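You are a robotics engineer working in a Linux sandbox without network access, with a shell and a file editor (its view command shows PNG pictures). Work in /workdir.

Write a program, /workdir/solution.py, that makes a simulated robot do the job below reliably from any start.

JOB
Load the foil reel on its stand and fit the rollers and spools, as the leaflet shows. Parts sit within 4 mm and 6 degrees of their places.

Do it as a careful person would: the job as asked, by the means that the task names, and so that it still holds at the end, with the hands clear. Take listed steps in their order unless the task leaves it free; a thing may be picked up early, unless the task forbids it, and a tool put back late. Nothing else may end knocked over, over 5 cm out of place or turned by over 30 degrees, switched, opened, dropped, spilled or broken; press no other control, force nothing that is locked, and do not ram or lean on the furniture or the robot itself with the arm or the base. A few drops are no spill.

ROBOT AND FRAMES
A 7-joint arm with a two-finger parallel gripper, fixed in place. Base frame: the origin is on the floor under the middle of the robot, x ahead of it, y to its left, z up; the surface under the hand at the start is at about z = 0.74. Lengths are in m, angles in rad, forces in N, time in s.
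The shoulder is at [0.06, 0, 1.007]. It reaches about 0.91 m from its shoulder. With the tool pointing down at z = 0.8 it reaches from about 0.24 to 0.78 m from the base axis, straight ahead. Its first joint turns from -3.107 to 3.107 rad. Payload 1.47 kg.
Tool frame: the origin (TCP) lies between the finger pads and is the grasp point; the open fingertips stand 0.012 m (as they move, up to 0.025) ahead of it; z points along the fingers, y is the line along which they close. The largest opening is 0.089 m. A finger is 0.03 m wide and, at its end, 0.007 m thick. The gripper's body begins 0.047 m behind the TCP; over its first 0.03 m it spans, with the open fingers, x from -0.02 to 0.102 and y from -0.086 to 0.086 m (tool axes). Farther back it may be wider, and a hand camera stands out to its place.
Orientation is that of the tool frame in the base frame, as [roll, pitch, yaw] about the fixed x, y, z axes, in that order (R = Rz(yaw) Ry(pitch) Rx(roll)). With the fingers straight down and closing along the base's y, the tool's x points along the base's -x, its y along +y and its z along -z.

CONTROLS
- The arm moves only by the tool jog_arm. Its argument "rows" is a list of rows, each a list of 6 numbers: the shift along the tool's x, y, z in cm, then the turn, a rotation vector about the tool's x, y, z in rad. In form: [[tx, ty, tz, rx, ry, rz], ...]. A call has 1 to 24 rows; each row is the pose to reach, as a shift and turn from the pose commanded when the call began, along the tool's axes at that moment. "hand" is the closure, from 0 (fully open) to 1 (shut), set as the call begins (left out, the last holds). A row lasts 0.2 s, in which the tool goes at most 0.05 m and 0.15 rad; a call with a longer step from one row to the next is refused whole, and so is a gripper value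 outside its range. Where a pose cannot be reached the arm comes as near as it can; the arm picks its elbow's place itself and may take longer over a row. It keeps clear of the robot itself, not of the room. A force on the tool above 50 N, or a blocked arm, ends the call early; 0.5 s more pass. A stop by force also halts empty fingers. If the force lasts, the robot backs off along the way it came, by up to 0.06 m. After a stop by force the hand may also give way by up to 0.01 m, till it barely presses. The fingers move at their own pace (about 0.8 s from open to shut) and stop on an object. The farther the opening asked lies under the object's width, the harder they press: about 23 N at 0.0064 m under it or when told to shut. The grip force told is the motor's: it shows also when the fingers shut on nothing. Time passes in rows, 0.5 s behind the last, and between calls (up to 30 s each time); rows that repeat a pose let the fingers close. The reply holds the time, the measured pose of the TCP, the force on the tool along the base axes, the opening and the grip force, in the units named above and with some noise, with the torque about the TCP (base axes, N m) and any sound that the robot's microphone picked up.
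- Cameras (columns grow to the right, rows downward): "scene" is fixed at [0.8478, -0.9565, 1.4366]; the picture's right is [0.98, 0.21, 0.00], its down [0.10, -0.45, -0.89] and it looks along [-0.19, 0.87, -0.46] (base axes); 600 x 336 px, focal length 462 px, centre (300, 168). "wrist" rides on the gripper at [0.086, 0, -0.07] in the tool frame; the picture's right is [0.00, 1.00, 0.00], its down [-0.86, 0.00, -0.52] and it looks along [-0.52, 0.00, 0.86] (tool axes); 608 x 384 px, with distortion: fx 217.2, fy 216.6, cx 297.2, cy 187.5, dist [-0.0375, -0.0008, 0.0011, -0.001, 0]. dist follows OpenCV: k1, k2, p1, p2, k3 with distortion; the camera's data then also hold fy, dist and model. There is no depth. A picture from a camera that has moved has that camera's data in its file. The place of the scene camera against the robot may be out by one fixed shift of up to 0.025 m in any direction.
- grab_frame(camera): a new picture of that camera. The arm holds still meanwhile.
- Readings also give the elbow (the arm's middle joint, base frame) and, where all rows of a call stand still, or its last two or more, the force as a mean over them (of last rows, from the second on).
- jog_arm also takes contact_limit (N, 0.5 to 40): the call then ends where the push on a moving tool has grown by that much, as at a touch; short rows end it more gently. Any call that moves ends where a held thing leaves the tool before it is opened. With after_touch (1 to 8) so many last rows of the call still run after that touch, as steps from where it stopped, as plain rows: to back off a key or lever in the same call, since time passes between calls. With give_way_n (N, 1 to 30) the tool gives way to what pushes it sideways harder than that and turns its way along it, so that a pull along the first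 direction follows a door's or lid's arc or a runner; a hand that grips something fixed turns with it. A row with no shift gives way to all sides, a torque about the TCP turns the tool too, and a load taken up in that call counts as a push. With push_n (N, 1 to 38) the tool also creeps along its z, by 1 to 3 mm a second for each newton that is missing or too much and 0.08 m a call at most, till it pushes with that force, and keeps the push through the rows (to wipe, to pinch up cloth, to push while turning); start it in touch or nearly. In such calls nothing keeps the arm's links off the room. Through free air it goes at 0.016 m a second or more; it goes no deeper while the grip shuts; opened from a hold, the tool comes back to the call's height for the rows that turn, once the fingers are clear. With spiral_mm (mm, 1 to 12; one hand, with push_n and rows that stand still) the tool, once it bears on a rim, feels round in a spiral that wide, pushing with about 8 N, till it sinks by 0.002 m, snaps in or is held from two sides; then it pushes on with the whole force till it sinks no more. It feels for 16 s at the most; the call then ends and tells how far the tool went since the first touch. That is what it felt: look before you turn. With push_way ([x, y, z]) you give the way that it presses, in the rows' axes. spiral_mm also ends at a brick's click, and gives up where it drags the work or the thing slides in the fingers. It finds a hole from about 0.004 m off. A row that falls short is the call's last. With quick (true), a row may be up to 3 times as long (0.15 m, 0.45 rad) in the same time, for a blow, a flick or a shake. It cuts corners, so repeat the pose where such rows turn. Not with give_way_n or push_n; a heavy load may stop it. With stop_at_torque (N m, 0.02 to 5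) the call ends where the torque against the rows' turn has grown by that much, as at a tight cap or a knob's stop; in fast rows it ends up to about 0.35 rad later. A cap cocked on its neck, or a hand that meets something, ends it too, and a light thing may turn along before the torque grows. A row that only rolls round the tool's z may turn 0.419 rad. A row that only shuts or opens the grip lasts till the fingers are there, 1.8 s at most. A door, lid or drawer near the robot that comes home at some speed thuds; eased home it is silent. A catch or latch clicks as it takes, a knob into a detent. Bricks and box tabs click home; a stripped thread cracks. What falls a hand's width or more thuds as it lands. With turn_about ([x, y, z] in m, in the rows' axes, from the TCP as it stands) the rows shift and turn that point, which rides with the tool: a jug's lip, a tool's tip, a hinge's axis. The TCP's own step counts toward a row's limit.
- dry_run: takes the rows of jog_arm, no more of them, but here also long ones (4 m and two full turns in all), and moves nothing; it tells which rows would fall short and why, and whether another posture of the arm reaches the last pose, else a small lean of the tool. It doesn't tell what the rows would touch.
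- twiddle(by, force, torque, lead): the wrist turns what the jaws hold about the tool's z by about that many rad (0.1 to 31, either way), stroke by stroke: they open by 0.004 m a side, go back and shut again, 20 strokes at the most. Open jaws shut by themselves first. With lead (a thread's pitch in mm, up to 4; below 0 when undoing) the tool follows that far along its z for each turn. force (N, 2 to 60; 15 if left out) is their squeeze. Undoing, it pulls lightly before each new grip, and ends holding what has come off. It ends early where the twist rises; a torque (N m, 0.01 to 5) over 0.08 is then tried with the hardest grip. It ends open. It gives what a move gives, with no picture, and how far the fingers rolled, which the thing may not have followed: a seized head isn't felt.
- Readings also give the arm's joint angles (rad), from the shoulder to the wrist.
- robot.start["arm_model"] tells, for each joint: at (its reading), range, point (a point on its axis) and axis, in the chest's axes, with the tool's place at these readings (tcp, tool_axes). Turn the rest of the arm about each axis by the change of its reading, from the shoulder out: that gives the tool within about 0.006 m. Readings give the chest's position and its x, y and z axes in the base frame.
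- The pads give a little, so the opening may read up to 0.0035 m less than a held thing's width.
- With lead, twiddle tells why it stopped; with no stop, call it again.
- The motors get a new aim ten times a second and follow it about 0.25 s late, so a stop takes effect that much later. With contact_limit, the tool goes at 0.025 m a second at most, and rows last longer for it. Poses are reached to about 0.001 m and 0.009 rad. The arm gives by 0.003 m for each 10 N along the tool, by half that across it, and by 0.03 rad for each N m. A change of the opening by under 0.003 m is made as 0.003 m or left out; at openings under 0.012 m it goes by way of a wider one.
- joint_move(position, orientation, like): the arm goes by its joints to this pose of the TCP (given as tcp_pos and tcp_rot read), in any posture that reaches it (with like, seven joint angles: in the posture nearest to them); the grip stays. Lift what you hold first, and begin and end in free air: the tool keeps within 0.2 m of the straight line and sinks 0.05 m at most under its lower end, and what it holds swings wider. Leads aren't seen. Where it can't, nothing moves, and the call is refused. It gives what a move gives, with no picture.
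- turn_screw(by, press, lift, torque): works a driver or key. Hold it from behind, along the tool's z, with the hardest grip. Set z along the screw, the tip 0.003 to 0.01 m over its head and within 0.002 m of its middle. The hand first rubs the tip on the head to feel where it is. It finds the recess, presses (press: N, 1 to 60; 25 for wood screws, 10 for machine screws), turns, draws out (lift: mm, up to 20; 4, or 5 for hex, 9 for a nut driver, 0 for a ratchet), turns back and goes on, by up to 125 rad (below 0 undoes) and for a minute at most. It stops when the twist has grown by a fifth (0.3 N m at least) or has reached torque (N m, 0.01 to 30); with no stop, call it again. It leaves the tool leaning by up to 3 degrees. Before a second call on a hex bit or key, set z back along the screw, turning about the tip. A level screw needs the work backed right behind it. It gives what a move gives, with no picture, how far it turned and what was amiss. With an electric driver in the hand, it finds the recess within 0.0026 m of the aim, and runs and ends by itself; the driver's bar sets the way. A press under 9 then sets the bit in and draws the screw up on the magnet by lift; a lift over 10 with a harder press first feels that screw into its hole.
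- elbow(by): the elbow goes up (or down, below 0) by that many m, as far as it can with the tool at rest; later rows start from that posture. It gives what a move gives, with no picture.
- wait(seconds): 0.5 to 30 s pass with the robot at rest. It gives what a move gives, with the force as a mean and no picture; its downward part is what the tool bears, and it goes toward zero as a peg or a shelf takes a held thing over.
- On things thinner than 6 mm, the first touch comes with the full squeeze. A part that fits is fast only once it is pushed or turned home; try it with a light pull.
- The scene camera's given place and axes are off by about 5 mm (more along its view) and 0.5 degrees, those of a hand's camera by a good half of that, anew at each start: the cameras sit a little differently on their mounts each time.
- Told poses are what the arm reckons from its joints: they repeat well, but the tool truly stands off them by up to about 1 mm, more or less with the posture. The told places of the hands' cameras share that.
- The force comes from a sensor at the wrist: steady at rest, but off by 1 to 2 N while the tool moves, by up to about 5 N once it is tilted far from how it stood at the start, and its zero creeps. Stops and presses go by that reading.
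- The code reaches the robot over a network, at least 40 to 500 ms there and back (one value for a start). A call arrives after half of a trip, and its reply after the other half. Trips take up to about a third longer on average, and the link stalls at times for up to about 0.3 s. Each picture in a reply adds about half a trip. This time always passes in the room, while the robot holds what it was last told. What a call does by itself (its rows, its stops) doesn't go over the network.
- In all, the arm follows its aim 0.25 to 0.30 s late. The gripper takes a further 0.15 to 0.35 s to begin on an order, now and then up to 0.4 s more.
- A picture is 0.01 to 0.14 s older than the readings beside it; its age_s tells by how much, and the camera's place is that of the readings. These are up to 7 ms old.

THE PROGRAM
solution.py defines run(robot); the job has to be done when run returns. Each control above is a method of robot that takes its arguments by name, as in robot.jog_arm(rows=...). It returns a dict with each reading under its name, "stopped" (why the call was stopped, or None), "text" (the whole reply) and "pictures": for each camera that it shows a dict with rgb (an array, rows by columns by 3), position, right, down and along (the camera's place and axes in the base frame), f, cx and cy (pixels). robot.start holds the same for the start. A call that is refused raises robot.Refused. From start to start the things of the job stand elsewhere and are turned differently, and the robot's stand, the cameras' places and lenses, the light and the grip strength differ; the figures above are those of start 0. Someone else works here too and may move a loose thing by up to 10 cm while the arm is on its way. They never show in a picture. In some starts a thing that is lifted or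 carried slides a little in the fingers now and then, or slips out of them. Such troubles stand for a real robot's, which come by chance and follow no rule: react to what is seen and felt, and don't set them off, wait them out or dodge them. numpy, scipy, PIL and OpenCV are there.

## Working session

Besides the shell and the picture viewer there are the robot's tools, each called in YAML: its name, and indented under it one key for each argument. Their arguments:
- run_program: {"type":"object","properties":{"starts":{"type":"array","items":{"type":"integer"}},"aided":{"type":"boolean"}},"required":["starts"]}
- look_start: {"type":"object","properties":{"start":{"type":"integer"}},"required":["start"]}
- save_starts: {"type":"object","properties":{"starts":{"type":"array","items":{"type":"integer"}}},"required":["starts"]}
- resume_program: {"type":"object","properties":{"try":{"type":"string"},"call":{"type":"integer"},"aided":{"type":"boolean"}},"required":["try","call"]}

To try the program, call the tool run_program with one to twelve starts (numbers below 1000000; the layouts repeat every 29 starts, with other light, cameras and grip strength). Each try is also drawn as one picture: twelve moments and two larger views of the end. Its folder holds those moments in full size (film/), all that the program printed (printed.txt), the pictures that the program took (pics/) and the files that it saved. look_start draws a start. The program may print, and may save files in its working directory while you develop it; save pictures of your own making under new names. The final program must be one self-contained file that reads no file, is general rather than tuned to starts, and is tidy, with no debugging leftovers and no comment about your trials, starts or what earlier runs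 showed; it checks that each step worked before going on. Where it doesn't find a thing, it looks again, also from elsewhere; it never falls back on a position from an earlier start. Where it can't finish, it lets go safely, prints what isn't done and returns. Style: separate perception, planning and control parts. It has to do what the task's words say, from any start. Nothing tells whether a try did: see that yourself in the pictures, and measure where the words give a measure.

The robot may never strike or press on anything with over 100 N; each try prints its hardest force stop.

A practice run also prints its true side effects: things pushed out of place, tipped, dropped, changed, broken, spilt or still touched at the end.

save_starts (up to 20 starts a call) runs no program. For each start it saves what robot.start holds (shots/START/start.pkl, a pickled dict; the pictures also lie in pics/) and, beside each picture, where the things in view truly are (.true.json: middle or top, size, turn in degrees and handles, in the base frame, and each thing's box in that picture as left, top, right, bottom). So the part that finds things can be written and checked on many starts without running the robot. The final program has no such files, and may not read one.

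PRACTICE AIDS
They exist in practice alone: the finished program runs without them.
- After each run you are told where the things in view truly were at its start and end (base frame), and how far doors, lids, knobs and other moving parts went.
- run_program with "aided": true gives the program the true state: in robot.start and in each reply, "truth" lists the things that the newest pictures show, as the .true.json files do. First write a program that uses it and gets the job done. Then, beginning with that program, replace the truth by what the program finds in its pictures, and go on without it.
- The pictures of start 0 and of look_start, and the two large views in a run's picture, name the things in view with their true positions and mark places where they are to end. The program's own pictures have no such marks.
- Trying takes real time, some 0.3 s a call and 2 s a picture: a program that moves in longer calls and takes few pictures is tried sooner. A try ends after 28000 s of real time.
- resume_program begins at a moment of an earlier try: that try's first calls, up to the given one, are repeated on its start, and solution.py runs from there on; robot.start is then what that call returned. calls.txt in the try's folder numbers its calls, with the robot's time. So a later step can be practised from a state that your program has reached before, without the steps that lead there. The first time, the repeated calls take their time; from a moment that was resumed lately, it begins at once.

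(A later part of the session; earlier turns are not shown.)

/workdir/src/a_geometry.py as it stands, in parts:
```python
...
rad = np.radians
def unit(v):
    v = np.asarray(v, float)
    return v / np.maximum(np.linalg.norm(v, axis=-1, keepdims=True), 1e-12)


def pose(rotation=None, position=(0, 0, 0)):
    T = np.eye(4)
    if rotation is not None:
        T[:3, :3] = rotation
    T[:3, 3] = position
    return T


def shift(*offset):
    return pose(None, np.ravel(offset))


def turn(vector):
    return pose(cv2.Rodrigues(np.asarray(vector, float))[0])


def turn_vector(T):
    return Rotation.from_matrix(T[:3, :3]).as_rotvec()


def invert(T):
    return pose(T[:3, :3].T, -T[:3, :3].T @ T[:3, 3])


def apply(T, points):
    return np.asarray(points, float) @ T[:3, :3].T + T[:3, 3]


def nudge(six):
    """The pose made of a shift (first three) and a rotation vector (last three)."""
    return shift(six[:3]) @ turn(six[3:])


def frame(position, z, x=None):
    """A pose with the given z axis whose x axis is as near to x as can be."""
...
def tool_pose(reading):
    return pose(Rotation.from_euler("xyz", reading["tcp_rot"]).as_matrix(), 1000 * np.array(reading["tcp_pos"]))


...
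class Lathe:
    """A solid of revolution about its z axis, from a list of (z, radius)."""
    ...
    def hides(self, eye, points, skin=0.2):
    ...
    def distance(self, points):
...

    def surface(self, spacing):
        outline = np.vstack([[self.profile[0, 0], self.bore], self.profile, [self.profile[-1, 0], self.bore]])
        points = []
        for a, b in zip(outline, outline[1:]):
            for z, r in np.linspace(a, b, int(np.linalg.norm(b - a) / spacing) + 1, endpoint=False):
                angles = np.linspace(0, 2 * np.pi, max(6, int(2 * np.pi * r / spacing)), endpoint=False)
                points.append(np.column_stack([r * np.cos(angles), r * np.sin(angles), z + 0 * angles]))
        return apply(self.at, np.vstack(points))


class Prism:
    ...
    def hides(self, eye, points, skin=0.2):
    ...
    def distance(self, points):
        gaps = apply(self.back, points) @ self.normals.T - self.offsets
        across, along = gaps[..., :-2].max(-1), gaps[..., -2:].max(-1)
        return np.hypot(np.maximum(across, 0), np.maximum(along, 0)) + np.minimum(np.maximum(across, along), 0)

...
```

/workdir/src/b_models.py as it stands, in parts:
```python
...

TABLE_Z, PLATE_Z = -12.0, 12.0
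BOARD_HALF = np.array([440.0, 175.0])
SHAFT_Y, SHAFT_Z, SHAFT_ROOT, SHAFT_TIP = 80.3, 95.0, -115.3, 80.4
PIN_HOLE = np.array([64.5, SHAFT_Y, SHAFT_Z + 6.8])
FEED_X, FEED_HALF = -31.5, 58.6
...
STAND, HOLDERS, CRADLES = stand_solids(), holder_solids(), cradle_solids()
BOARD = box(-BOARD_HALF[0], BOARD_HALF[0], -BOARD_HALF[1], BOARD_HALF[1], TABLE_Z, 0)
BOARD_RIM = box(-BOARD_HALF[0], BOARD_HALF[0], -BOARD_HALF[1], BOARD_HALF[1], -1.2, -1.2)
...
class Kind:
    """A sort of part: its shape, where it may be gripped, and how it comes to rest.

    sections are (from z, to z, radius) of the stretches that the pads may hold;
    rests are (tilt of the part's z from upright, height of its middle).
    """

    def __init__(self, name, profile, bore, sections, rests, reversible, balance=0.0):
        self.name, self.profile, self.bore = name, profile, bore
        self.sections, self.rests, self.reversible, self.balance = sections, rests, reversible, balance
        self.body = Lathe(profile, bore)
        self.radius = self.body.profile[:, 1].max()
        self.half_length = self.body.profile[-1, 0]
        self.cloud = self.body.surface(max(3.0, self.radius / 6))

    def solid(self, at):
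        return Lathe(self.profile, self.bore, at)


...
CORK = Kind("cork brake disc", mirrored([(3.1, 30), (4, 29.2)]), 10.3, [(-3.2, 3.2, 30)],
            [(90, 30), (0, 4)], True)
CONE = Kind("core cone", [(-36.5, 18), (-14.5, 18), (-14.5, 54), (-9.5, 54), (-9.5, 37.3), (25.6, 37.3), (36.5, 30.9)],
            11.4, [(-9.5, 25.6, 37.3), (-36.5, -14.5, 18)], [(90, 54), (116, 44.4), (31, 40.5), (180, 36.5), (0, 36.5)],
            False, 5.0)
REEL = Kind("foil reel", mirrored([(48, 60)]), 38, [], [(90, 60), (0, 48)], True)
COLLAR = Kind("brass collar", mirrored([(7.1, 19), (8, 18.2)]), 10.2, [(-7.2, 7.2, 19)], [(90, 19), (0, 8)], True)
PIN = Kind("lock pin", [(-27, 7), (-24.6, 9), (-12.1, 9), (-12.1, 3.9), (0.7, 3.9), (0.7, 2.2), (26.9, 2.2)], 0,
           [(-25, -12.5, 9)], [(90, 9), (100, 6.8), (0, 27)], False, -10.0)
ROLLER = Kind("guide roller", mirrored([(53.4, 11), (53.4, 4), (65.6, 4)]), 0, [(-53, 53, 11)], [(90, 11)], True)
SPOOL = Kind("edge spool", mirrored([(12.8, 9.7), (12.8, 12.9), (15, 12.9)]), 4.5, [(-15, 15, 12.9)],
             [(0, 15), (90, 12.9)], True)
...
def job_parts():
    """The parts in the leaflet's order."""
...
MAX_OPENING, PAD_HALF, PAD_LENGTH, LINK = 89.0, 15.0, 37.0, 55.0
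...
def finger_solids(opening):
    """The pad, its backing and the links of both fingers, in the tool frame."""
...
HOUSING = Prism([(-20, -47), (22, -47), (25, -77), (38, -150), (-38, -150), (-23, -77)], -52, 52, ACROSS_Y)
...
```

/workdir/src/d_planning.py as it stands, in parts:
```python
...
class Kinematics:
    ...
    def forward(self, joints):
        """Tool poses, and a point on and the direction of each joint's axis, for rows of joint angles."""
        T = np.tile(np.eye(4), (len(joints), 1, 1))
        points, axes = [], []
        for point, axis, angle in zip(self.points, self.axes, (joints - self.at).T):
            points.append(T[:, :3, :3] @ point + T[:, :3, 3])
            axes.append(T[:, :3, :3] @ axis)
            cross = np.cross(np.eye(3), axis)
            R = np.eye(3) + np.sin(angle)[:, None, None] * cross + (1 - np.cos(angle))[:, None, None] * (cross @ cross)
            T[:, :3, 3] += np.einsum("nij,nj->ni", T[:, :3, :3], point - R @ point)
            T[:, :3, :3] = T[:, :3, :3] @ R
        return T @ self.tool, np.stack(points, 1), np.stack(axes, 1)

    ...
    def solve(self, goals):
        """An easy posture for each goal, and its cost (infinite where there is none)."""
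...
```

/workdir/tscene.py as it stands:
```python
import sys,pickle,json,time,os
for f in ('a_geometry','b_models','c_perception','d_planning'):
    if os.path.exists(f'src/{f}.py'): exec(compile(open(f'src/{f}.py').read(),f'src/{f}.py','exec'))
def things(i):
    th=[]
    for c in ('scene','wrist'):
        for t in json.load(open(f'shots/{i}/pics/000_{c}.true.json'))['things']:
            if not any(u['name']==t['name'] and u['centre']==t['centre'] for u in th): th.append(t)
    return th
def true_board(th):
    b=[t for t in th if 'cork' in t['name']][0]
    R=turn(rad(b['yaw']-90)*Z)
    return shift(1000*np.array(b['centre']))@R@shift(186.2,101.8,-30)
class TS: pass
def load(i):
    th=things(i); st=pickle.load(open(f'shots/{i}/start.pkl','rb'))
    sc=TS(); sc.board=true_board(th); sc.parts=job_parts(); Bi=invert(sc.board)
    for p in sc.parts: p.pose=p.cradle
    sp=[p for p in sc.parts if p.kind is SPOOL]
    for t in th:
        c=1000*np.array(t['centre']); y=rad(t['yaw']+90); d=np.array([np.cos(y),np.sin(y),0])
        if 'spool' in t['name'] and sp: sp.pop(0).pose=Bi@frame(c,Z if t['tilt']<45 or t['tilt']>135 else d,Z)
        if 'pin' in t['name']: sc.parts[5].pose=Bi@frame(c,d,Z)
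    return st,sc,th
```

```bash
cd /workdir; cat > src/c_perception.py <<'E'


# =============================================================================
# Perception
# =============================================================================

GAMMA = 1.7
BOARD_TINT = np.array([0.07, -0.25, 4.85])

# Tints are (log red/green, log blue/green, log green) less those of the board: (usual value, spread).
TINTS = {"board": ((0, 0, 0), (0.08, 0.08, 0.6)), "stand": ((-0.44, 0.29, -0.5), (0.13, 0.13, 0.9)),
         CORK: ((0.33, -0.42, -0.5), (0.08, 0.16, 0.7)), CONE: ((0.95, 0.0, -0.8), (0.25, 0.3, 1.2)),
         REEL: ((-0.13, 0.19, -0.1), (0.12, 0.07, 1.2)), COLLAR: ((0.2, -1.15, -0.5), (0.15, 0.35, 1.0)),
         PIN: ((0.14, -1.1, -0.1), (0.12, 0.35, 0.5)), ROLLER: ((-0.09, 0.2, -1.1), (0.13, 0.12, 0.45)),
         SPOOL: ((-0.04, 0.12, 0.2), (0.07, 0.05, 0.35))}


class View:
    """A picture with its camera; for the wrist camera also the hand that shows in it."""

    def __init__(self, picture, tool=None, opening=MAX_OPENING):
        rgb = picture["rgb"].astype(np.float32)
        self.light = cv2.GaussianBlur((rgb / 255) ** GAMMA, (0, 0), 0.6)
        self.tint = np.log(cv2.GaussianBlur(rgb, (0, 0), 0.8) + 2) @ np.float32([[1, 0, 0], [-1, -1, 1], [0, 1, 0]])
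        self.size = np.array(rgb.shape[1::-1])
        left, _, right = np.linalg.svd(np.column_stack([picture["right"], picture["down"], picture["along"]]))
        self.told = pose(left @ right, 1000 * np.array(picture["position"]))
        self.focal = np.array([picture["f"], picture.get("fy", picture["f"])])
        self.centre = np.array([picture["cx"], picture["cy"]]) - 0.5
        self.lens = np.array(picture.get("dist", np.zeros(5)), float)
        self.told_tool = tool
        self.hand = [] if tool is None else finger_solids(opening) + [HOUSING]
        self.camera, self.tool, self.board = self.told, tool, np.eye(4)

    def place(self, board, mount):
        """Takes the board to stand at this pose, and the camera to sit off its told place by mount."""
        self.board = board
        self.camera = invert(board) @ self.told @ mount
        self.tool = None if self.told_tool is None else invert(board) @ self.told_tool

    @property
    def eye(self):
        return self.camera[:3, 3]

    def project(self, points):
        local = (points - self.eye) @ self.camera[:3, :3]
        x, y = (local[..., k] / np.maximum(local[..., 2], 0.5) for k in (0, 1))
        k1, k2, p1, p2, k3 = self.lens
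        r2 = np.minimum(x * x + y * y, 6)
        gain = 1 + r2 * (k1 + r2 * (k2 + r2 * k3))
        xy = np.clip(x * y, -3, 3)
        bent = np.stack([x * gain + 2 * p1 * xy + p2 * (r2 + 2 * np.minimum(x * x, 6)),
                         y * gain + 2 * p2 * xy + p1 * (r2 + 2 * np.minimum(y * y, 6))], -1)
        return np.clip(bent * self.focal + self.centre, -3000, 3000)

    def inside(self, pixels, margin=4):
        return np.all((pixels > margin) & (pixels < self.size - 1 - margin), -1)

    def ground(self, pixels, height):
        """Where the pixels' rays meet the level plane at that height."""
        flat = cv2.undistortPoints(((np.reshape(pixels, (-1, 1, 2)) - self.centre) / self.focal), np.eye(3), self.lens)
        rays = np.column_stack([flat[:, 0], np.ones(len(flat))]) @ self.camera[:3, :3].T
        return self.eye + rays * (height - self.eye[2]) / np.minimum(rays[:, 2:], -1e-3)

    def shows(self, points, hiders, hand_margin=1.5):
        """Which of the points lie in the picture with neither a hider nor the hand in front."""
        clear = self.inside(self.project(points))
        if not clear.any():
            return clear
        middle = points[clear].mean(0)
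        span, way = np.linalg.norm(points[clear] - middle, axis=1).max(), middle - self.eye
        for solid in hiders:
            nearest = self.eye + way * np.clip((solid.middle - self.eye) @ way / (way @ way), 0, 1)
            if np.linalg.norm(solid.middle - nearest) < solid.reach + span:
                clear[clear] = ~solid.hides(self.eye, points[clear])
        for solid in self.hand:
            back = invert(self.tool)
            clear[clear] = ~solid.hides(apply(back, self.eye), apply(back, points[clear]), -hand_margin)
        return clear

    def outline(self, solids, hiders, hand_margin=1.5):
        """Points and tangents on the visible edges of the solids, a few pixels apart."""
        pieces = [solid.edges(self.eye, max(np.linalg.norm(solid.middle - self.eye) / 90, solid.reach / 40))
                  for solid in solids]
        points, tangents = (np.vstack(column) for column in zip(*pieces))
        clear = np.abs(np.sum(tangents * unit(points - self.eye), 1)) < 0.97
        clear[clear] = self.shows(points[clear], hiders, hand_margin)
        return points[clear], tangents[clear]

    def match(self, points, tangents, reach):
        """For each edge point: how far its image moves across the edge per mm of shift,
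        by how many pixels the picture's edge lies off it, and how distinct that edge is."""
        if not len(points):
            return np.zeros((0, 3)), np.zeros(0), np.zeros(0)
        pixels = self.project(points)
        slopes = np.stack([self.project(points + 0.01 * axis) - pixels for axis in np.eye(3)], -1) / 0.01
        along = unit(np.einsum("nij,nj->ni", slopes, tangents))
        across = along[:, ::-1] * [1, -1]
        steps = np.arange(-reach - 1, reach + 1.01, 0.5)
        lines = (pixels[:, None] + steps[:, None] * across[:, None]).astype(np.float32)
        profile = sum(cv2.remap(self.light, lines + side * along[:, None].astype(np.float32), None, cv2.INTER_CUBIC,
                                borderMode=cv2.BORDER_REPLICATE) for side in (-1, 0, 1)) / 3
        level = np.maximum(profile.mean(1, keepdims=True), 1e-3)
        rise = np.linalg.norm((profile[:, 2:] - profile[:, :-2]) * 255 / GAMMA * level ** (1 / GAMMA - 1), axis=2)
        peaks = (rise[:, 1:-1] > rise[:, :-2]) & (rise[:, 1:-1] >= rise[:, 2:])
        appeal = peaks * np.minimum(rise[:, 1:-1], 25) * np.exp(-(steps[2:-2] / reach) ** 2)
        row, best = np.arange(len(points)), appeal.argmax(1) + 1
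        before, top, after = rise[row, best - 1], rise[row, best], rise[row, best + 1]
        offsets = steps[best + 1] + np.clip(0.25 * (before - after) / np.minimum(before - 2 * top + after, -1e-6), -1, 1)
        distinct = np.clip((top - 2) / 8, 0, 1) * (appeal.max(1) > 0) * self.inside(pixels, 2)
        return np.einsum("ni,nij->nj", across, slopes), offsets, distinct

    def agreement(self, points, tangents, slack=0.7):
        """The share of the edge points that the picture bears out."""
        _, offsets, distinct = self.match(points, tangents, max(2, round(2 * slack)))
        return float(np.sum(distinct * np.exp(-0.5 * (offsets / slack) ** 2)) / (len(points) + 3))

    def cover(self, solids, at=None, margin=0):
        """The pixels that the solids cover."""
        mask = np.zeros(self.size[::-1], np.uint8)
        for hull in (hull for solid in solids for hull in solid.hulls()):
            hull = hull if at is None else apply(at, hull)
            if np.all((hull - self.eye) @ self.camera[:3, 2] > 1):
                cv2.fillConvexPoly(mask, cv2.convexHull(np.round(8 * self.project(hull)).astype(np.int32)), 1, shift=3)
        return cv2.dilate(mask, np.ones((2 * margin + 1,) * 2, np.uint8)) > 0

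    def likeness(self, name, white=BOARD_TINT):
        """How much each pixel has the named tint, from 0 to 1."""
        usual, spread = TINTS[name]
        return np.exp(-0.5 * np.sum(((self.tint - white - usual) / spread) ** 2, -1)).astype(np.float32)


def twist_rows(points, slopes, pivot):
    """How the edges' images move when the points shift and turn along the pivot frame's axes."""
    return np.hstack([slopes @ pivot[:3, :3], np.cross(points - pivot[:3, 3], slopes) @ pivot[:3, :3]])


def robust_step(rows, offsets, weights, spreads, so_far, reach):
    """The step that best explains the offsets, with outliers played down and the total held to its spreads."""
    step, firmness = np.zeros(len(spreads)), 1 / np.square(spreads)
    for _ in range(5):
        trust = weights / (1 + ((offsets - rows @ step) / max(0.45, reach / 4)) ** 2) ** 2
        step = np.linalg.solve(rows.T @ (trust[:, None] * rows) + np.diag(firmness),
                               rows.T @ (trust * offsets) - firmness * so_far)
    return step


def spreads_of(shifts, degrees):
    return np.maximum(np.r_[np.broadcast_to(shifts, 3), rad(np.broadcast_to(degrees, 3))], 1e-6)


def fit_part(views, kind, guess, pivot, spreads, hiders, reaches=(5, 3, 2, 1.5), hand_margin=1.5):
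    """The pose near the guess at which the part's edges fit the views, and how well they then agree."""
    def outlines(at):
        solid = kind.solid(at)
        return [view.outline([solid], hiders + [solid], hand_margin) for view in views]

    moved, at = np.zeros(6), guess
    for reach in reaches:
        seen = outlines(at)
        matches = [view.match(*edges, reach) for view, edges in zip(views, seen)]
        slopes, offsets, distinct = (np.concatenate(column) for column in zip(*matches))
        rows = twist_rows(np.vstack([points for points, _ in seen]), slopes, pivot @ shift(moved[:3]))
        moved += robust_step(rows, offsets, distinct, spreads, moved, reach)
        at = pivot @ nudge(moved) @ invert(pivot) @ guess
    seen = outlines(at)
    counts = [len(points) + 1e-3 for points, _ in seen]
    return at, float(np.average([view.agreement(*edges) for view, edges in zip(views, seen)], weights=counts))


def level_pivot(at):
    """A frame in the middle of a resting part with z up and x along the part."""
    return frame(at[:3, 3], Z, at[:3, 2])


def support_height(point):
    return PLATE_Z if STAND[0].distance(point * [1, 1, 0] + Z) < 0 else 0.0 if BOARD.distance(point * [1, 1, 0] - Z) < 0 else TABLE_Z


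def board_template():
    """Points that tell the board's pose by their tints: (tint, points, weight)."""
    def grid(xs, ys, z):
        return np.array([(x, y, z) for x in xs for y in ys], float)

    rim = [grid((-150, 112), range(-100, 130, 30), 0), grid(range(-120, 90, 30), (-128, 150), 0)]
    cones = [apply(part.cradle, grid((-20, 0, 20), (-20, 0, 20), 0)) for part in job_parts() if part.kind is CONE]
    edges = [grid(range(-420, 440, 60), (-y, y), z) for y, z in ((160, 0), (195, TABLE_Z))]
    return [("stand", np.vstack([grid(range(-120, 90, 25), range(-100, 130, 25), PLATE_Z),
                                 grid([-122], (60, 80, 100), 70), grid([-122], (65, 95), 105)]), 2.0),
            ("stand", np.vstack(rim), -1.0), (CONE, np.vstack(cones), 0.7),
            (ROLLER, grid(range(-370, -280, 20), (-54, -119), 11), 0.3),
            ("board", edges[0], 0.7), ("board", edges[1], -0.7)]


def guess_boards(view):
    """Likely poses of the board in the base frame, from the tints in one view: (score, pose), best first."""
    view.place(np.eye(4), np.eye(4))
    template = board_template()
    free = ~view.cover(view.hand, view.tool, 2)
    maps = {name: cv2.GaussianBlur(np.sqrt(view.likeness(name)) * free, (0, 0), 1.5) for name, _, _ in template}

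    def best_of(places, middle, shifts, turns):
        poses = np.array([shift(middle + (dx, dy, 0)) @ turn(rad(yaw) * Z) @ places
                          for dx in shifts for dy in shifts for yaw in turns])
        scores = 0
        for name, points, weight in template:
            pixels = view.project(points @ poses[:, :3, :3].transpose(0, 2, 1) + poses[:, None, :3, 3])
            u, v = np.moveaxis(np.clip(np.round(pixels), 0, view.size - 1).astype(int), -1, 0)
            scores = scores + weight * np.mean((maps[name][v, u] - 0.3) * view.inside(pixels, 0) * free[v, u], 1)
        return scores.max(), poses[scores.argmax()]

    count, _, stats, centres = cv2.connectedComponentsWithStats((maps["stand"] > 0.55).astype(np.uint8))
    guesses = []
    for blob in sorted(range(1, count), key=lambda k: -stats[k, cv2.CC_STAT_AREA])[:3]:
        middle = view.ground(centres[blob], BOARD_LEVEL + 30)[0] - 30 * Z
        score, board = best_of(np.eye(4), middle, range(-75, 76, 25), range(0, 360, 8))
        for size in (8, 3):
            score, board = best_of(pose(board[:3, :3]), board[:3, 3], size * np.arange(-3, 4), size / 5 * np.arange(-3, 4))
        guesses.append((score, board))
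    return sorted(guesses, key=lambda guess: -guess[0])


class Scene:
    """What is known of the board, the camera's mount and the parts, and how views add to it."""

    SURE = 0.42  # the agreement from which a fit is believed

    def __init__(self):
        self.board, self.mount = np.eye(4), np.eye(4)
        self.white = BOARD_TINT
        self.parts = job_parts()

    def solids(self, without=None):
        known = [part.solid() for part in self.parts if part.pose is not None and part is not without]
        return STAND + HOLDERS + CRADLES + known

    def align(self, views, board_spreads, mount_spreads, reaches, held=()):
        """Fits the stand's edges in the views: by the board's pose, the mount and a small error of each view."""
        spreads = np.concatenate([board_spreads, mount_spreads] + [spreads_of(0.6, 0.1)] * len(views))
        moved = np.zeros((len(views) + 2, 6))
        board, mount = self.board, self.mount

        def outline(k):
            self.board, self.mount = board @ nudge(moved[0]), mount @ nudge(moved[1])
            camera = views[k].told @ self.mount
            views[k].place(camera @ nudge(-moved[k + 2]) @ invert(camera) @ self.board, self.mount)
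            hiders = self.solids() + [kind.solid(views[k].tool @ hold) for kind, hold in held]
            return views[k].outline(STAND + HOLDERS + [BOARD_RIM], hiders)

        for reach in reaches:
            blocks = []
            for k, view in enumerate(views):
                points, tangents = outline(k)
                slopes, offsets, distinct = view.match(points, tangents, reach)
                rows = np.zeros((len(points),) + moved.shape)
                rows[:, 0] = twist_rows(points, slopes, np.eye(4))
                rows[:, 1] = rows[:, k + 2] = -twist_rows(points, slopes, view.camera)
                blocks.append((rows.reshape(len(points), moved.size), offsets, distinct * np.where(points[:, 2] < -1, 0.2, 1)))
            rows, offsets, weights = (np.concatenate(column) for column in zip(*blocks))
            moved += robust_step(rows, offsets, weights, spreads, moved.ravel(), reach).reshape(-1, 6)
        return [view.agreement(*outline(k)) for k, view in enumerate(views)]

    def find_board(self, view):
        """Finds the board in a view from above; tells whether the stand's edges bear it out."""
        for _, self.board in guess_boards(view):
            reaches = (9, 7, 5, 4, 3, 2, 2)
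            if self.align([view], spreads_of(20, (0.5, 0.5, 3)), spreads_of(0, 0), reaches)[0] > 0.3:
                return True
        return False

    def calibrate(self, views):
        """Finds the camera's mount together with the board's pose, and the board's tint."""
        agreements = self.align(views, spreads_of(10, (0.15, 0.15, 2)), spreads_of(4, 0.5), (8, 6, 4, 3, 2, 1.5, 1.5))
        spots = np.array([(x, y, 0.1) for x in range(-420, 421, 20) for y in range(-160, 161, 20)])
        pixels = [np.round(view.project(spots[view.shows(spots, self.solids(), 6)])).astype(int) for view in views]
        self.white = np.median(np.vstack([view.tint[p[:, 1], p[:, 0]] for view, p in zip(views, pixels)]), 0)
        return min(agreements)

    def register(self, view, held=()):
        """Settles where a new view was taken from, as far as the stand shows in it."""
        self.align([view], spreads_of(0, 0), spreads_of(0, 0), (3, 2, 1.5), held)
        return view

    def in_sight(self, part, at, view):
        """The share of the part's edges, of those that it does not hide itself, that the view would show."""
        solid = part.kind.solid(at)
        points, _ = solid.edges(view.eye, 3)
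        return view.shows(points[~solid.hides(view.eye, points)], self.solids(part)).mean()

    def tinted(self, kind, at, view):
        """How much of the part's tint the view shows where the part would be."""
        points = apply(at, kind.tinted.surface(max(2, kind.radius / 6)))
        pixels = np.round(view.project(points[view.shows(points, [])])).astype(int)
        usual, spread = TINTS[kind]
        off = (view.tint[pixels[:, 1], pixels[:, 0]] - self.white - usual) / spread
        return np.sum(np.sum(off ** 2, 1) < 5) / (len(pixels) + 1)

    def check(self, part, guess, views, spreads):
        """The part's pose near the guess if the views bear it out, else None."""
        views = [view for view in views if self.in_sight(part, guess, view) > 0.3]
        if views:
            at, agreement = fit_part(views, part.kind, guess, level_pivot(guess), spreads, self.solids(part))
            if agreement > self.SURE and max(self.tinted(part.kind, at, view) for view in views) > 0.2:
                return at
        return None

    def blobs(self, part, view):
        """Patches of the part's tint that no known thing accounts for, the largest first."""
        mask = view.likeness(part.kind, self.white) > 0.2
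        mask &= ~view.cover(view.hand, view.tool, 3) & ~view.cover([s for s in self.solids(part) if s is not STAND[0]], margin=1)
        mask = cv2.morphologyEx(mask.astype(np.uint8), cv2.MORPH_OPEN, np.ones((2, 2), np.uint8))
        mask = cv2.morphologyEx(mask, cv2.MORPH_CLOSE, np.ones((5, 5), np.uint8))
        count, labels, stats, centres = cv2.connectedComponentsWithStats(mask)
        found = []
        for k in range(1, count):
            spot = view.ground(centres[k], part.kind.radius)[0]
            usual = part.kind.face * (view.focal[0] / np.linalg.norm(spot - view.eye)) ** 2
            size = stats[k, cv2.CC_STAT_AREA] / usual
            if 0.15 < size < 6 and np.all(np.abs(spot[:2] - SEARCH_MIDDLE) < SEARCH_HALF):
                found.append((abs(np.log(size)), labels == k, centres[k]))
        return [entry[1:] for entry in sorted(found, key=lambda entry: entry[0])[:4]]

    def resting_guesses(self, part, view, blob, centre):
        """Ways in which the part could lie to make that patch: (merit, pose), best first."""
        kind, guesses = part.kind, []
        for tilt, height in kind.rests:
            for yaw in rad(np.arange(0, 180 if kind.reversible else 360, 10)) if tilt % 180 else [0]:
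                at = turn(yaw * Z) @ turn(rad(tilt) * Y)
                offset = at[:3, :3] @ kind.tinted.middle
                floor = support_height(view.ground(centre, height)[0])
                at[:3, 3] = view.ground(centre, floor + height + offset[2])[0] - offset
                cover, solid = view.cover([kind.tinted], at), kind.solid(at)
                overlap = np.count_nonzero(cover & blob) / np.count_nonzero(cover | blob)
                points, tangents = solid.edges(view.eye, max(1.5, kind.radius / 8))
                clear = ~solid.hides(view.eye, points)
                guesses.append((overlap + view.agreement(points[clear], tangents[clear], 1.5), at))
        return sorted(guesses, key=lambda guess: -guess[0])

    def search(self, part, views):
        """The part's pose, wherever it shows in the views; None if it does not."""
        best, most = None, self.SURE
        hiders = self.solids(part) + [BOARD]
        for view in views:
            for blob, centre in self.blobs(part, view):
                for _, guess in self.resting_guesses(part, view, blob, centre)[:5]:
                    at, _ = fit_part([view], part.kind, guess, level_pivot(guess), spreads_of((8, 8, 1), (2, 3, 10)), hiders)
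                    seen = [other for other in views if other is view or self.in_sight(part, at, other) > 0.4]
                    spreads = spreads_of((8, 8, 4), (2, 10, 10)) if len(seen) > 1 else spreads_of((8, 8, 1), (2, 3, 10))
                    at, agreement = fit_part(seen, part.kind, at, level_pivot(at), spreads, hiders, (6, 4, 3, 2, 1.5))
                    merit = agreement + 0.03 * len(seen)
                    if merit > most and self.tinted(part.kind, at, view) > 0.3:
                        best, most = at, merit
        return best

    def fit_held(self, part, hold, view):
        """The part's pose in the hand, near the supposed one; None if the view does not bear it out."""
        guess = view.tool @ hold
        grip = apply(guess, np.clip(apply(invert(hold), [0, 0, 10])[2], -part.kind.half_length, part.kind.half_length) * Z)
        pivot = frame(grip, guess[:3, 2], np.cross(view.tool[:3, 1], guess[:3, 2]))
        spreads = spreads_of((3, 1.5, 3), (2, 4, 0)) if part.kind is REEL else spreads_of((3, 0.4, 3), (1, 4, 0))

        def fit(start):
            return fit_part([view], part.kind, start, pivot, spreads, self.solids(part), (6, 4, 3, 2, 1.5), 0)

        at, agreement = fit(guess)
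        if agreement < self.SURE + 0.1:
            starts = [pivot @ shift(x, 0, z) @ turn(rad(lean) * Y) @ invert(pivot) @ guess
                      for x, z, lean in itertools.product((-5, 0, 5), (-5, 0, 5), (-10, 0, 10))]
            at, agreement = max(map(fit, starts), key=lambda result: result[1])
        return invert(view.tool) @ at if agreement > self.SURE else None
E
python - <<'E'
s=open('/workdir/src/a_geometry.py').read()
s=s.replace('''    def surface(self, spacing):
        outline =''','''    def hulls(self):
        """Sets of points whose convex hulls make up the solid."""
        ring = np.array([(np.cos(a), np.sin(a), 0) for a in np.arange(16) * np.pi / 8])
        return [apply(self.at, np.vstack([r0 * ring + z0 * Z, r1 * ring + z1 * Z])) for z0, r0, z1, r1 in self.bands]

    def surface(self, spacing):
        outline =''')
s=s.replace('''    def surface(self, spacing):
        def steps''','''    def hulls(self):
        return [self.corners]

    def surface(self, spacing):
        def steps''')
open('/workdir/src/a_geometry.py','w').write(s)
s=open('/workdir/src/b_models.py').read()
s=s.replace('''TABLE_Z, PLATE_Z = -12.0, 12.0
''','''TABLE_Z, PLATE_Z = -12.0, 12.0
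BOARD_LEVEL = 740 - TABLE_Z  # the board's rough height over the floor
SEARCH_MIDDLE, SEARCH_HALF = np.array([20.0, 10.0]), np.array([580.0, 240.0])
''')
s=s.replace('''    rests are (tilt of the part's z from upright, height of its middle).
    """

    def __init__(self, name, profile, bore, sections, rests, reversible, balance=0.0):''','''    rests are (tilt of the part's z from upright, height of its middle);
    balance is the z of its centre of mass; tinted_up_to is the z at which its colour ends.
    """

    def __init__(self, name, profile, bore, sections, rests, reversible, balance=0.0, tinted_up_to=np.inf):''')
s=s.replace('''        self.radius = self.body''','''        self.tinted = Lathe([(z, r) for z, r in profile if z <= tinted_up_to])
        self.face = 2 * sum((r0 + r1) / 2 * (z1 - z0) for z0, r0, z1, r1 in self.tinted.bands)
        self.radius = self.body''')
s=s.replace("False, -10.0)","False, -12.0, -12.1)").replace("[(90, 9), (100, 6.8), (0, 27)]","[(90, 9), (99, 7), (0, 27)]")
open('/workdir/src/b_models.py','w').write(s)
E
export OMP_NUM_THREADS=1 OPENBLAS_NUM_THREADS=1
cat > tboard.py <<'E'
from tscene import *
for i in list(range(34))+[58,59]:
    st,sc,th=load(i); s=f'{i:2d} '
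    for c in('scene','wrist'):
        t=time.time(); v=View(st['pictures'][c],tool_pose(st) if c=='wrist' else None); g=guess_boards(v)
        if not g: s+=' none'; continue
        e=invert(sc.board)@g[0][1]; s+=f' | {c} {g[0][0]:.2f} ({g[1][0] if len(g)>1 else 0:.2f}) err {e[:2,3].round()} {np.degrees(turn_vector(e)[2]):.1f} {time.time()-t:.1f}s'
    S=Scene(); t=time.time(); ok=S.find_board(v); e=invert(sc.board)@S.board
    print(s,'|',ok,e[:3,3].round(1),np.degrees(turn_vector(e)).round(1),np.round(S.align([v],spreads_of(0,0),spreads_of(0,0),(2,)),2),f'{time.time()-t:.1f}s',flush=True)
E
python tboard.py
```

```text
 0  | scene 1.82 (-0.11) err [-37.  27.] 1.2 0.7s | wrist 1.91 (-0.05) err [ 4. -2.] -0.4 0.5s | True [ 1.4  1.1 -1.1] [ 0.1  0.3 -0. ] [0.79] 0.7s
 1  | scene 1.67 (0.40) err [14. 20.] -3.0 0.6s | wrist 1.80 (-0.08) err [ 3. -0.] 0.8 0.5s | True [ 6.3  2.5 -5.6] [-0.  -0.  -0.4] [0.75] 0.7s
 2  | scene 1.70 (0.03) err [-45.  24.] 1.8 0.6s | wrist 1.37 (0.21) err [ 3. -8.] -0.2 0.6s | True [-1.9 -6.6  1. ] [-0.3 -0.2 -0. ] [0.76] 0.9s
 3  | scene 1.70 (0.01) err [-58.  19.] 0.8 0.6s | wrist 1.95 (-0.08) err [2. 0.] 0.2 0.6s | True [ 4.6  4.7 -2.9] [ 0.  -0.1  0. ] [0.77] 0.9s
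 4  | scene 1.94 (-0.06) err [-39.  22.] 0.2 0.6s | wrist 2.14 (0.12) err [ 1. -1.] -0.4 0.6s | True [-0.5 -0.9 -5.3] [-0.   0.1  0.1] [0.68] 0.9s
 5  | scene 1.79 (-0.18) err [-19.   2.] 0.8 0.6s | wrist 1.49 (0.14) err [ 1. -5.] -0.4 0.4s | True [-0.7 -1.8 -0.8] [-0.4  0.3 -0.4] [0.79] 0.7s
 6  | scene 1.94 (0.39) err [ 5. 15.] 0.2 0.6s | wrist 1.98 (-0.03) err [4. 1.] 0.8 0.6s | True [-0.2  0.8  2.6] [-0.1  0.1  0. ] [0.77] 0.9s
 7  | scene 1.71 (-0.11) err [16. -6.] -0.4 0.6s | wrist 2.14 (0.26) err [3. 1.] -0.4 0.6s | True [-3.9 -1.6  3.2] [ 0.   0.2 -0.2] [0.67] 0.9s
 8  | scene 1.61 (0.49) err [-34.  -5.] 0.8 0.6s | wrist 1.99 (0.30) err [-1.  1.] 0.2 0.6s | True [ 0.7  0.4 -0.4] [-0.4  0.1  0.1] [0.74] 0.9s
 9  | scene 1.78 (-0.19) err [-45.  -3.] 0.8 0.6s | wrist 2.16 (0.28) err [-1. -5.] 0.8 0.6s | True [-0.1 -1.5 -1.3] [-0.4 -0.3 -0. ] [0.77] 0.7s
10  | scene 1.73 (-0.11) err [-53.  21.] 0.2 0.4s | wrist 1.95 (0.05) err [ 3. -3.] 0.8 0.3s | True [ 2.   2.  -3.8] [-0.1 -0.2  0.3] [0.77] 0.5s
11  | scene 1.91 (0.09) err [-28.  23.] 0.8 0.4s | wrist 1.74 (0.24) err [ 6. -5.] 1.8 0.5s | True [ 2.6  1.6 -3. ] [-0.1 -0.1 -0.1] [0.7] 0.9s
12  | scene 1.60 (-0.03) err [-65.  43.] -0.4 0.6s | wrist 1.76 (0.30) err [-0. -1.] 1.4 0.6s | True [ 2.7  0.2 -0.7] [-0.1 -0.2  0.1] [0.76] 0.9s
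13  | scene 1.84 (-0.15) err [-38.  21.] 0.2 0.6s | wrist 1.87 (0.00) err [ 6. -3.] 0.8 0.3s | True [ 1.3 -1.4  3.3] [-0.3 -0.2  0.1] [0.78] 0.5s
14  | scene 1.73 (0.11) err [-31.  10.] 0.8 0.6s | wrist 1.55 (1.09) err [-5. -2.] 0.6 0.6s | True [ 2.  -1.9 -3.1] [-0.2  0.   0.2] [0.76] 0.7s
15  | scene 1.64 (-0.05) err [-42.  22.] 0.2 0.4s | wrist 1.56 (-0.15) err [-1.  3.] 0.8 0.3s | True [ 0.9  3.3 -2.4] [-0.1 -0.   0. ] [0.71] 0.5s
16  | scene 1.66 (-0.02) err [-54.  20.] 1.2 0.4s | wrist 1.63 (0.40) err [-10.   5.] 0.2 0.6s | True [ 0.1 -0.7  1.8] [-0.   0.2 -0.3] [0.78] 0.9s
17  | scene 1.99 (-0.13) err [44. 28.] 0.8 0.4s | wrist 2.25 (0.12) err [-1. -1.] 0.8 0.6s | True [ 0.8  3.3 -2.5] [-0.2 -0.   0.1] [0.78] 0.9s
18  | scene 2.02 (-0.05) err [-46.   7.] 0.8 0.6s | wrist 2.26 (0.03) err [-4. -1.] 0.8 0.6s | True [ 0.9  0.5 -4.7] [-0.1 -0.2  0.1] [0.69] 0.9s
19  | scene 1.99 (0.03) err [-40.  31.] -0.4 0.6s | wrist 1.94 (-0.15) err [3. 4.] 0.2 0.4s | True [ 3.7  0.9 -1.9] [-0.2 -0.   0.1] [0.8] 0.7s
20  | scene 1.74 (-0.11) err [-22.   8.] 0.8 0.6s | wrist 1.67 (0.57) err [1. 0.] -0.4 0.5s | True [-3.3  0.6  4. ] [0.1 0.1 0.4] [0.79] 0.8s
21  | scene 1.56 (0.05) err [1. 3.] 1.2 0.6s | wrist 1.84 (0.23) err [-5. -2.] 1.2 0.6s | True [ 2.4 -3.6  1. ] [ 0.  -0.3 -0. ] [0.73] 0.9s
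22  | scene 1.84 (-0.11) err [-29.  -2.] 0.2 0.6s | wrist 2.05 (-0.10) err [ 2. -7.] -1.0 0.4s | True [-0.4 -3.6  0.2] [ 0.   0.1 -0.2] [0.77] 0.7s
23  | scene 1.37 (1.37) err [-17.   7.] 1.4 0.6s | wrist 1.76 (-0.09) err [ 6. -3.] -0.4 0.4s | True [-1.3 -2.7  2.1] [-0.3 -0.1 -0.1] [0.78] 0.7s
24  | scene 1.51 (0.07) err [-69.  50.] 0.8 0.6s | wrist 1.26 (0.30) err [ 0. 45.] 7.0 0.4s | False [ 73.9 159.5  -3.4] [ 0.1 -0.  57.5] [0.23] 0.9s
25  | scene 1.81 (0.08) err [4. 4.] 0.2 0.6s | wrist 2.12 (0.14) err [-2. -5.] 0.2 0.6s | True [ 1.6  0.7 -5.7] [-0.2  0.1 -0.2] [0.8] 0.9s
26  | scene 1.09 (1.05) err [-50.  23.] -0.4 0.6s | wrist 1.53 (0.94) err [5. 1.] 0.2 0.6s | True [ 0.5 -0.2 -0.9] [-0.2  0.1 -0.1] [0.73] 0.9s
27  | scene 2.17 (0.05) err [-4.  2.] 0.2 0.6s | wrist 1.70 (0.23) err [-4.  1.] 1.2 0.6s | True [-2.3 -0.3 -0.3] [ 0.1 -0.   0.2] [0.81] 0.9s
28  | scene 1.81 (0.03) err [39. 21.] 1.8 0.6s | wrist 1.99 (0.01) err [ 4. -2.] 0.8 0.6s | True [-1.4  1.7  0.3] [-0.2  0.4  0. ] [0.72] 0.9s
29  | scene 1.66 (-0.14) err [-44.  20.] 1.8 0.6s | wrist 1.85 (-0.05) err [-2.  5.] 0.2 0.4s | True [ 3.1 -0.7  3.9] [-0.1 -0.  -0.3] [0.71] 0.5s
30  | scene 1.86 (-0.04) err [-28.  18.] 0.8 0.4s | wrist 2.16 (0.34) err [-2. -1.] 0.8 0.5s | True [-0.6 -6.9  3. ] [-0.4 -0.   0.1] [0.74] 0.6s
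31  | scene 1.76 (0.99) err [53.  5.] -0.4 0.4s | wrist 1.80 (0.28) err [  3. -12.] 0.2 0.5s | True [ 0.1 -1.3 -7.6] [-0.2  0.1 -0. ] [0.7] 0.6s
32  | scene 1.63 (0.33) err [30.  1.] -0.2 0.4s | wrist 1.69 (0.29) err [ 6. -3.] 0.2 0.5s | True [ 0.9  3.4 -5.1] [-0.2 -0.1 -0. ] [0.81] 0.6s
33  | scene 1.75 (-0.10) err [-40.   7.] 1.4 0.5s | wrist 2.06 (0.09) err [6. 1.] 0.2 0.5s | True [-0.2  4.7 -0.2] [ 0.3 -0.1 -0.1] [0.73] 0.7s
58  | scene 1.71 (-0.03) err [-73.  23.] 0.8 0.4s | wrist 1.93 (0.17) err [-5.  2.] 1.4 0.5s | True [-2.6  1.4 -1.2] [ 0.1  0.1 -0.1] [0.79] 0.7s
59  | scene 1.39 (-0.05) err [-78.  19.] 0.8 0.5s | wrist 1.86 (-0.16) err [ 1. -2.] 0.8 0.4s | True [ 1.8  0.5 -4.4] [-0.3  0.3 -0.3] [0.77] 0.6s
```

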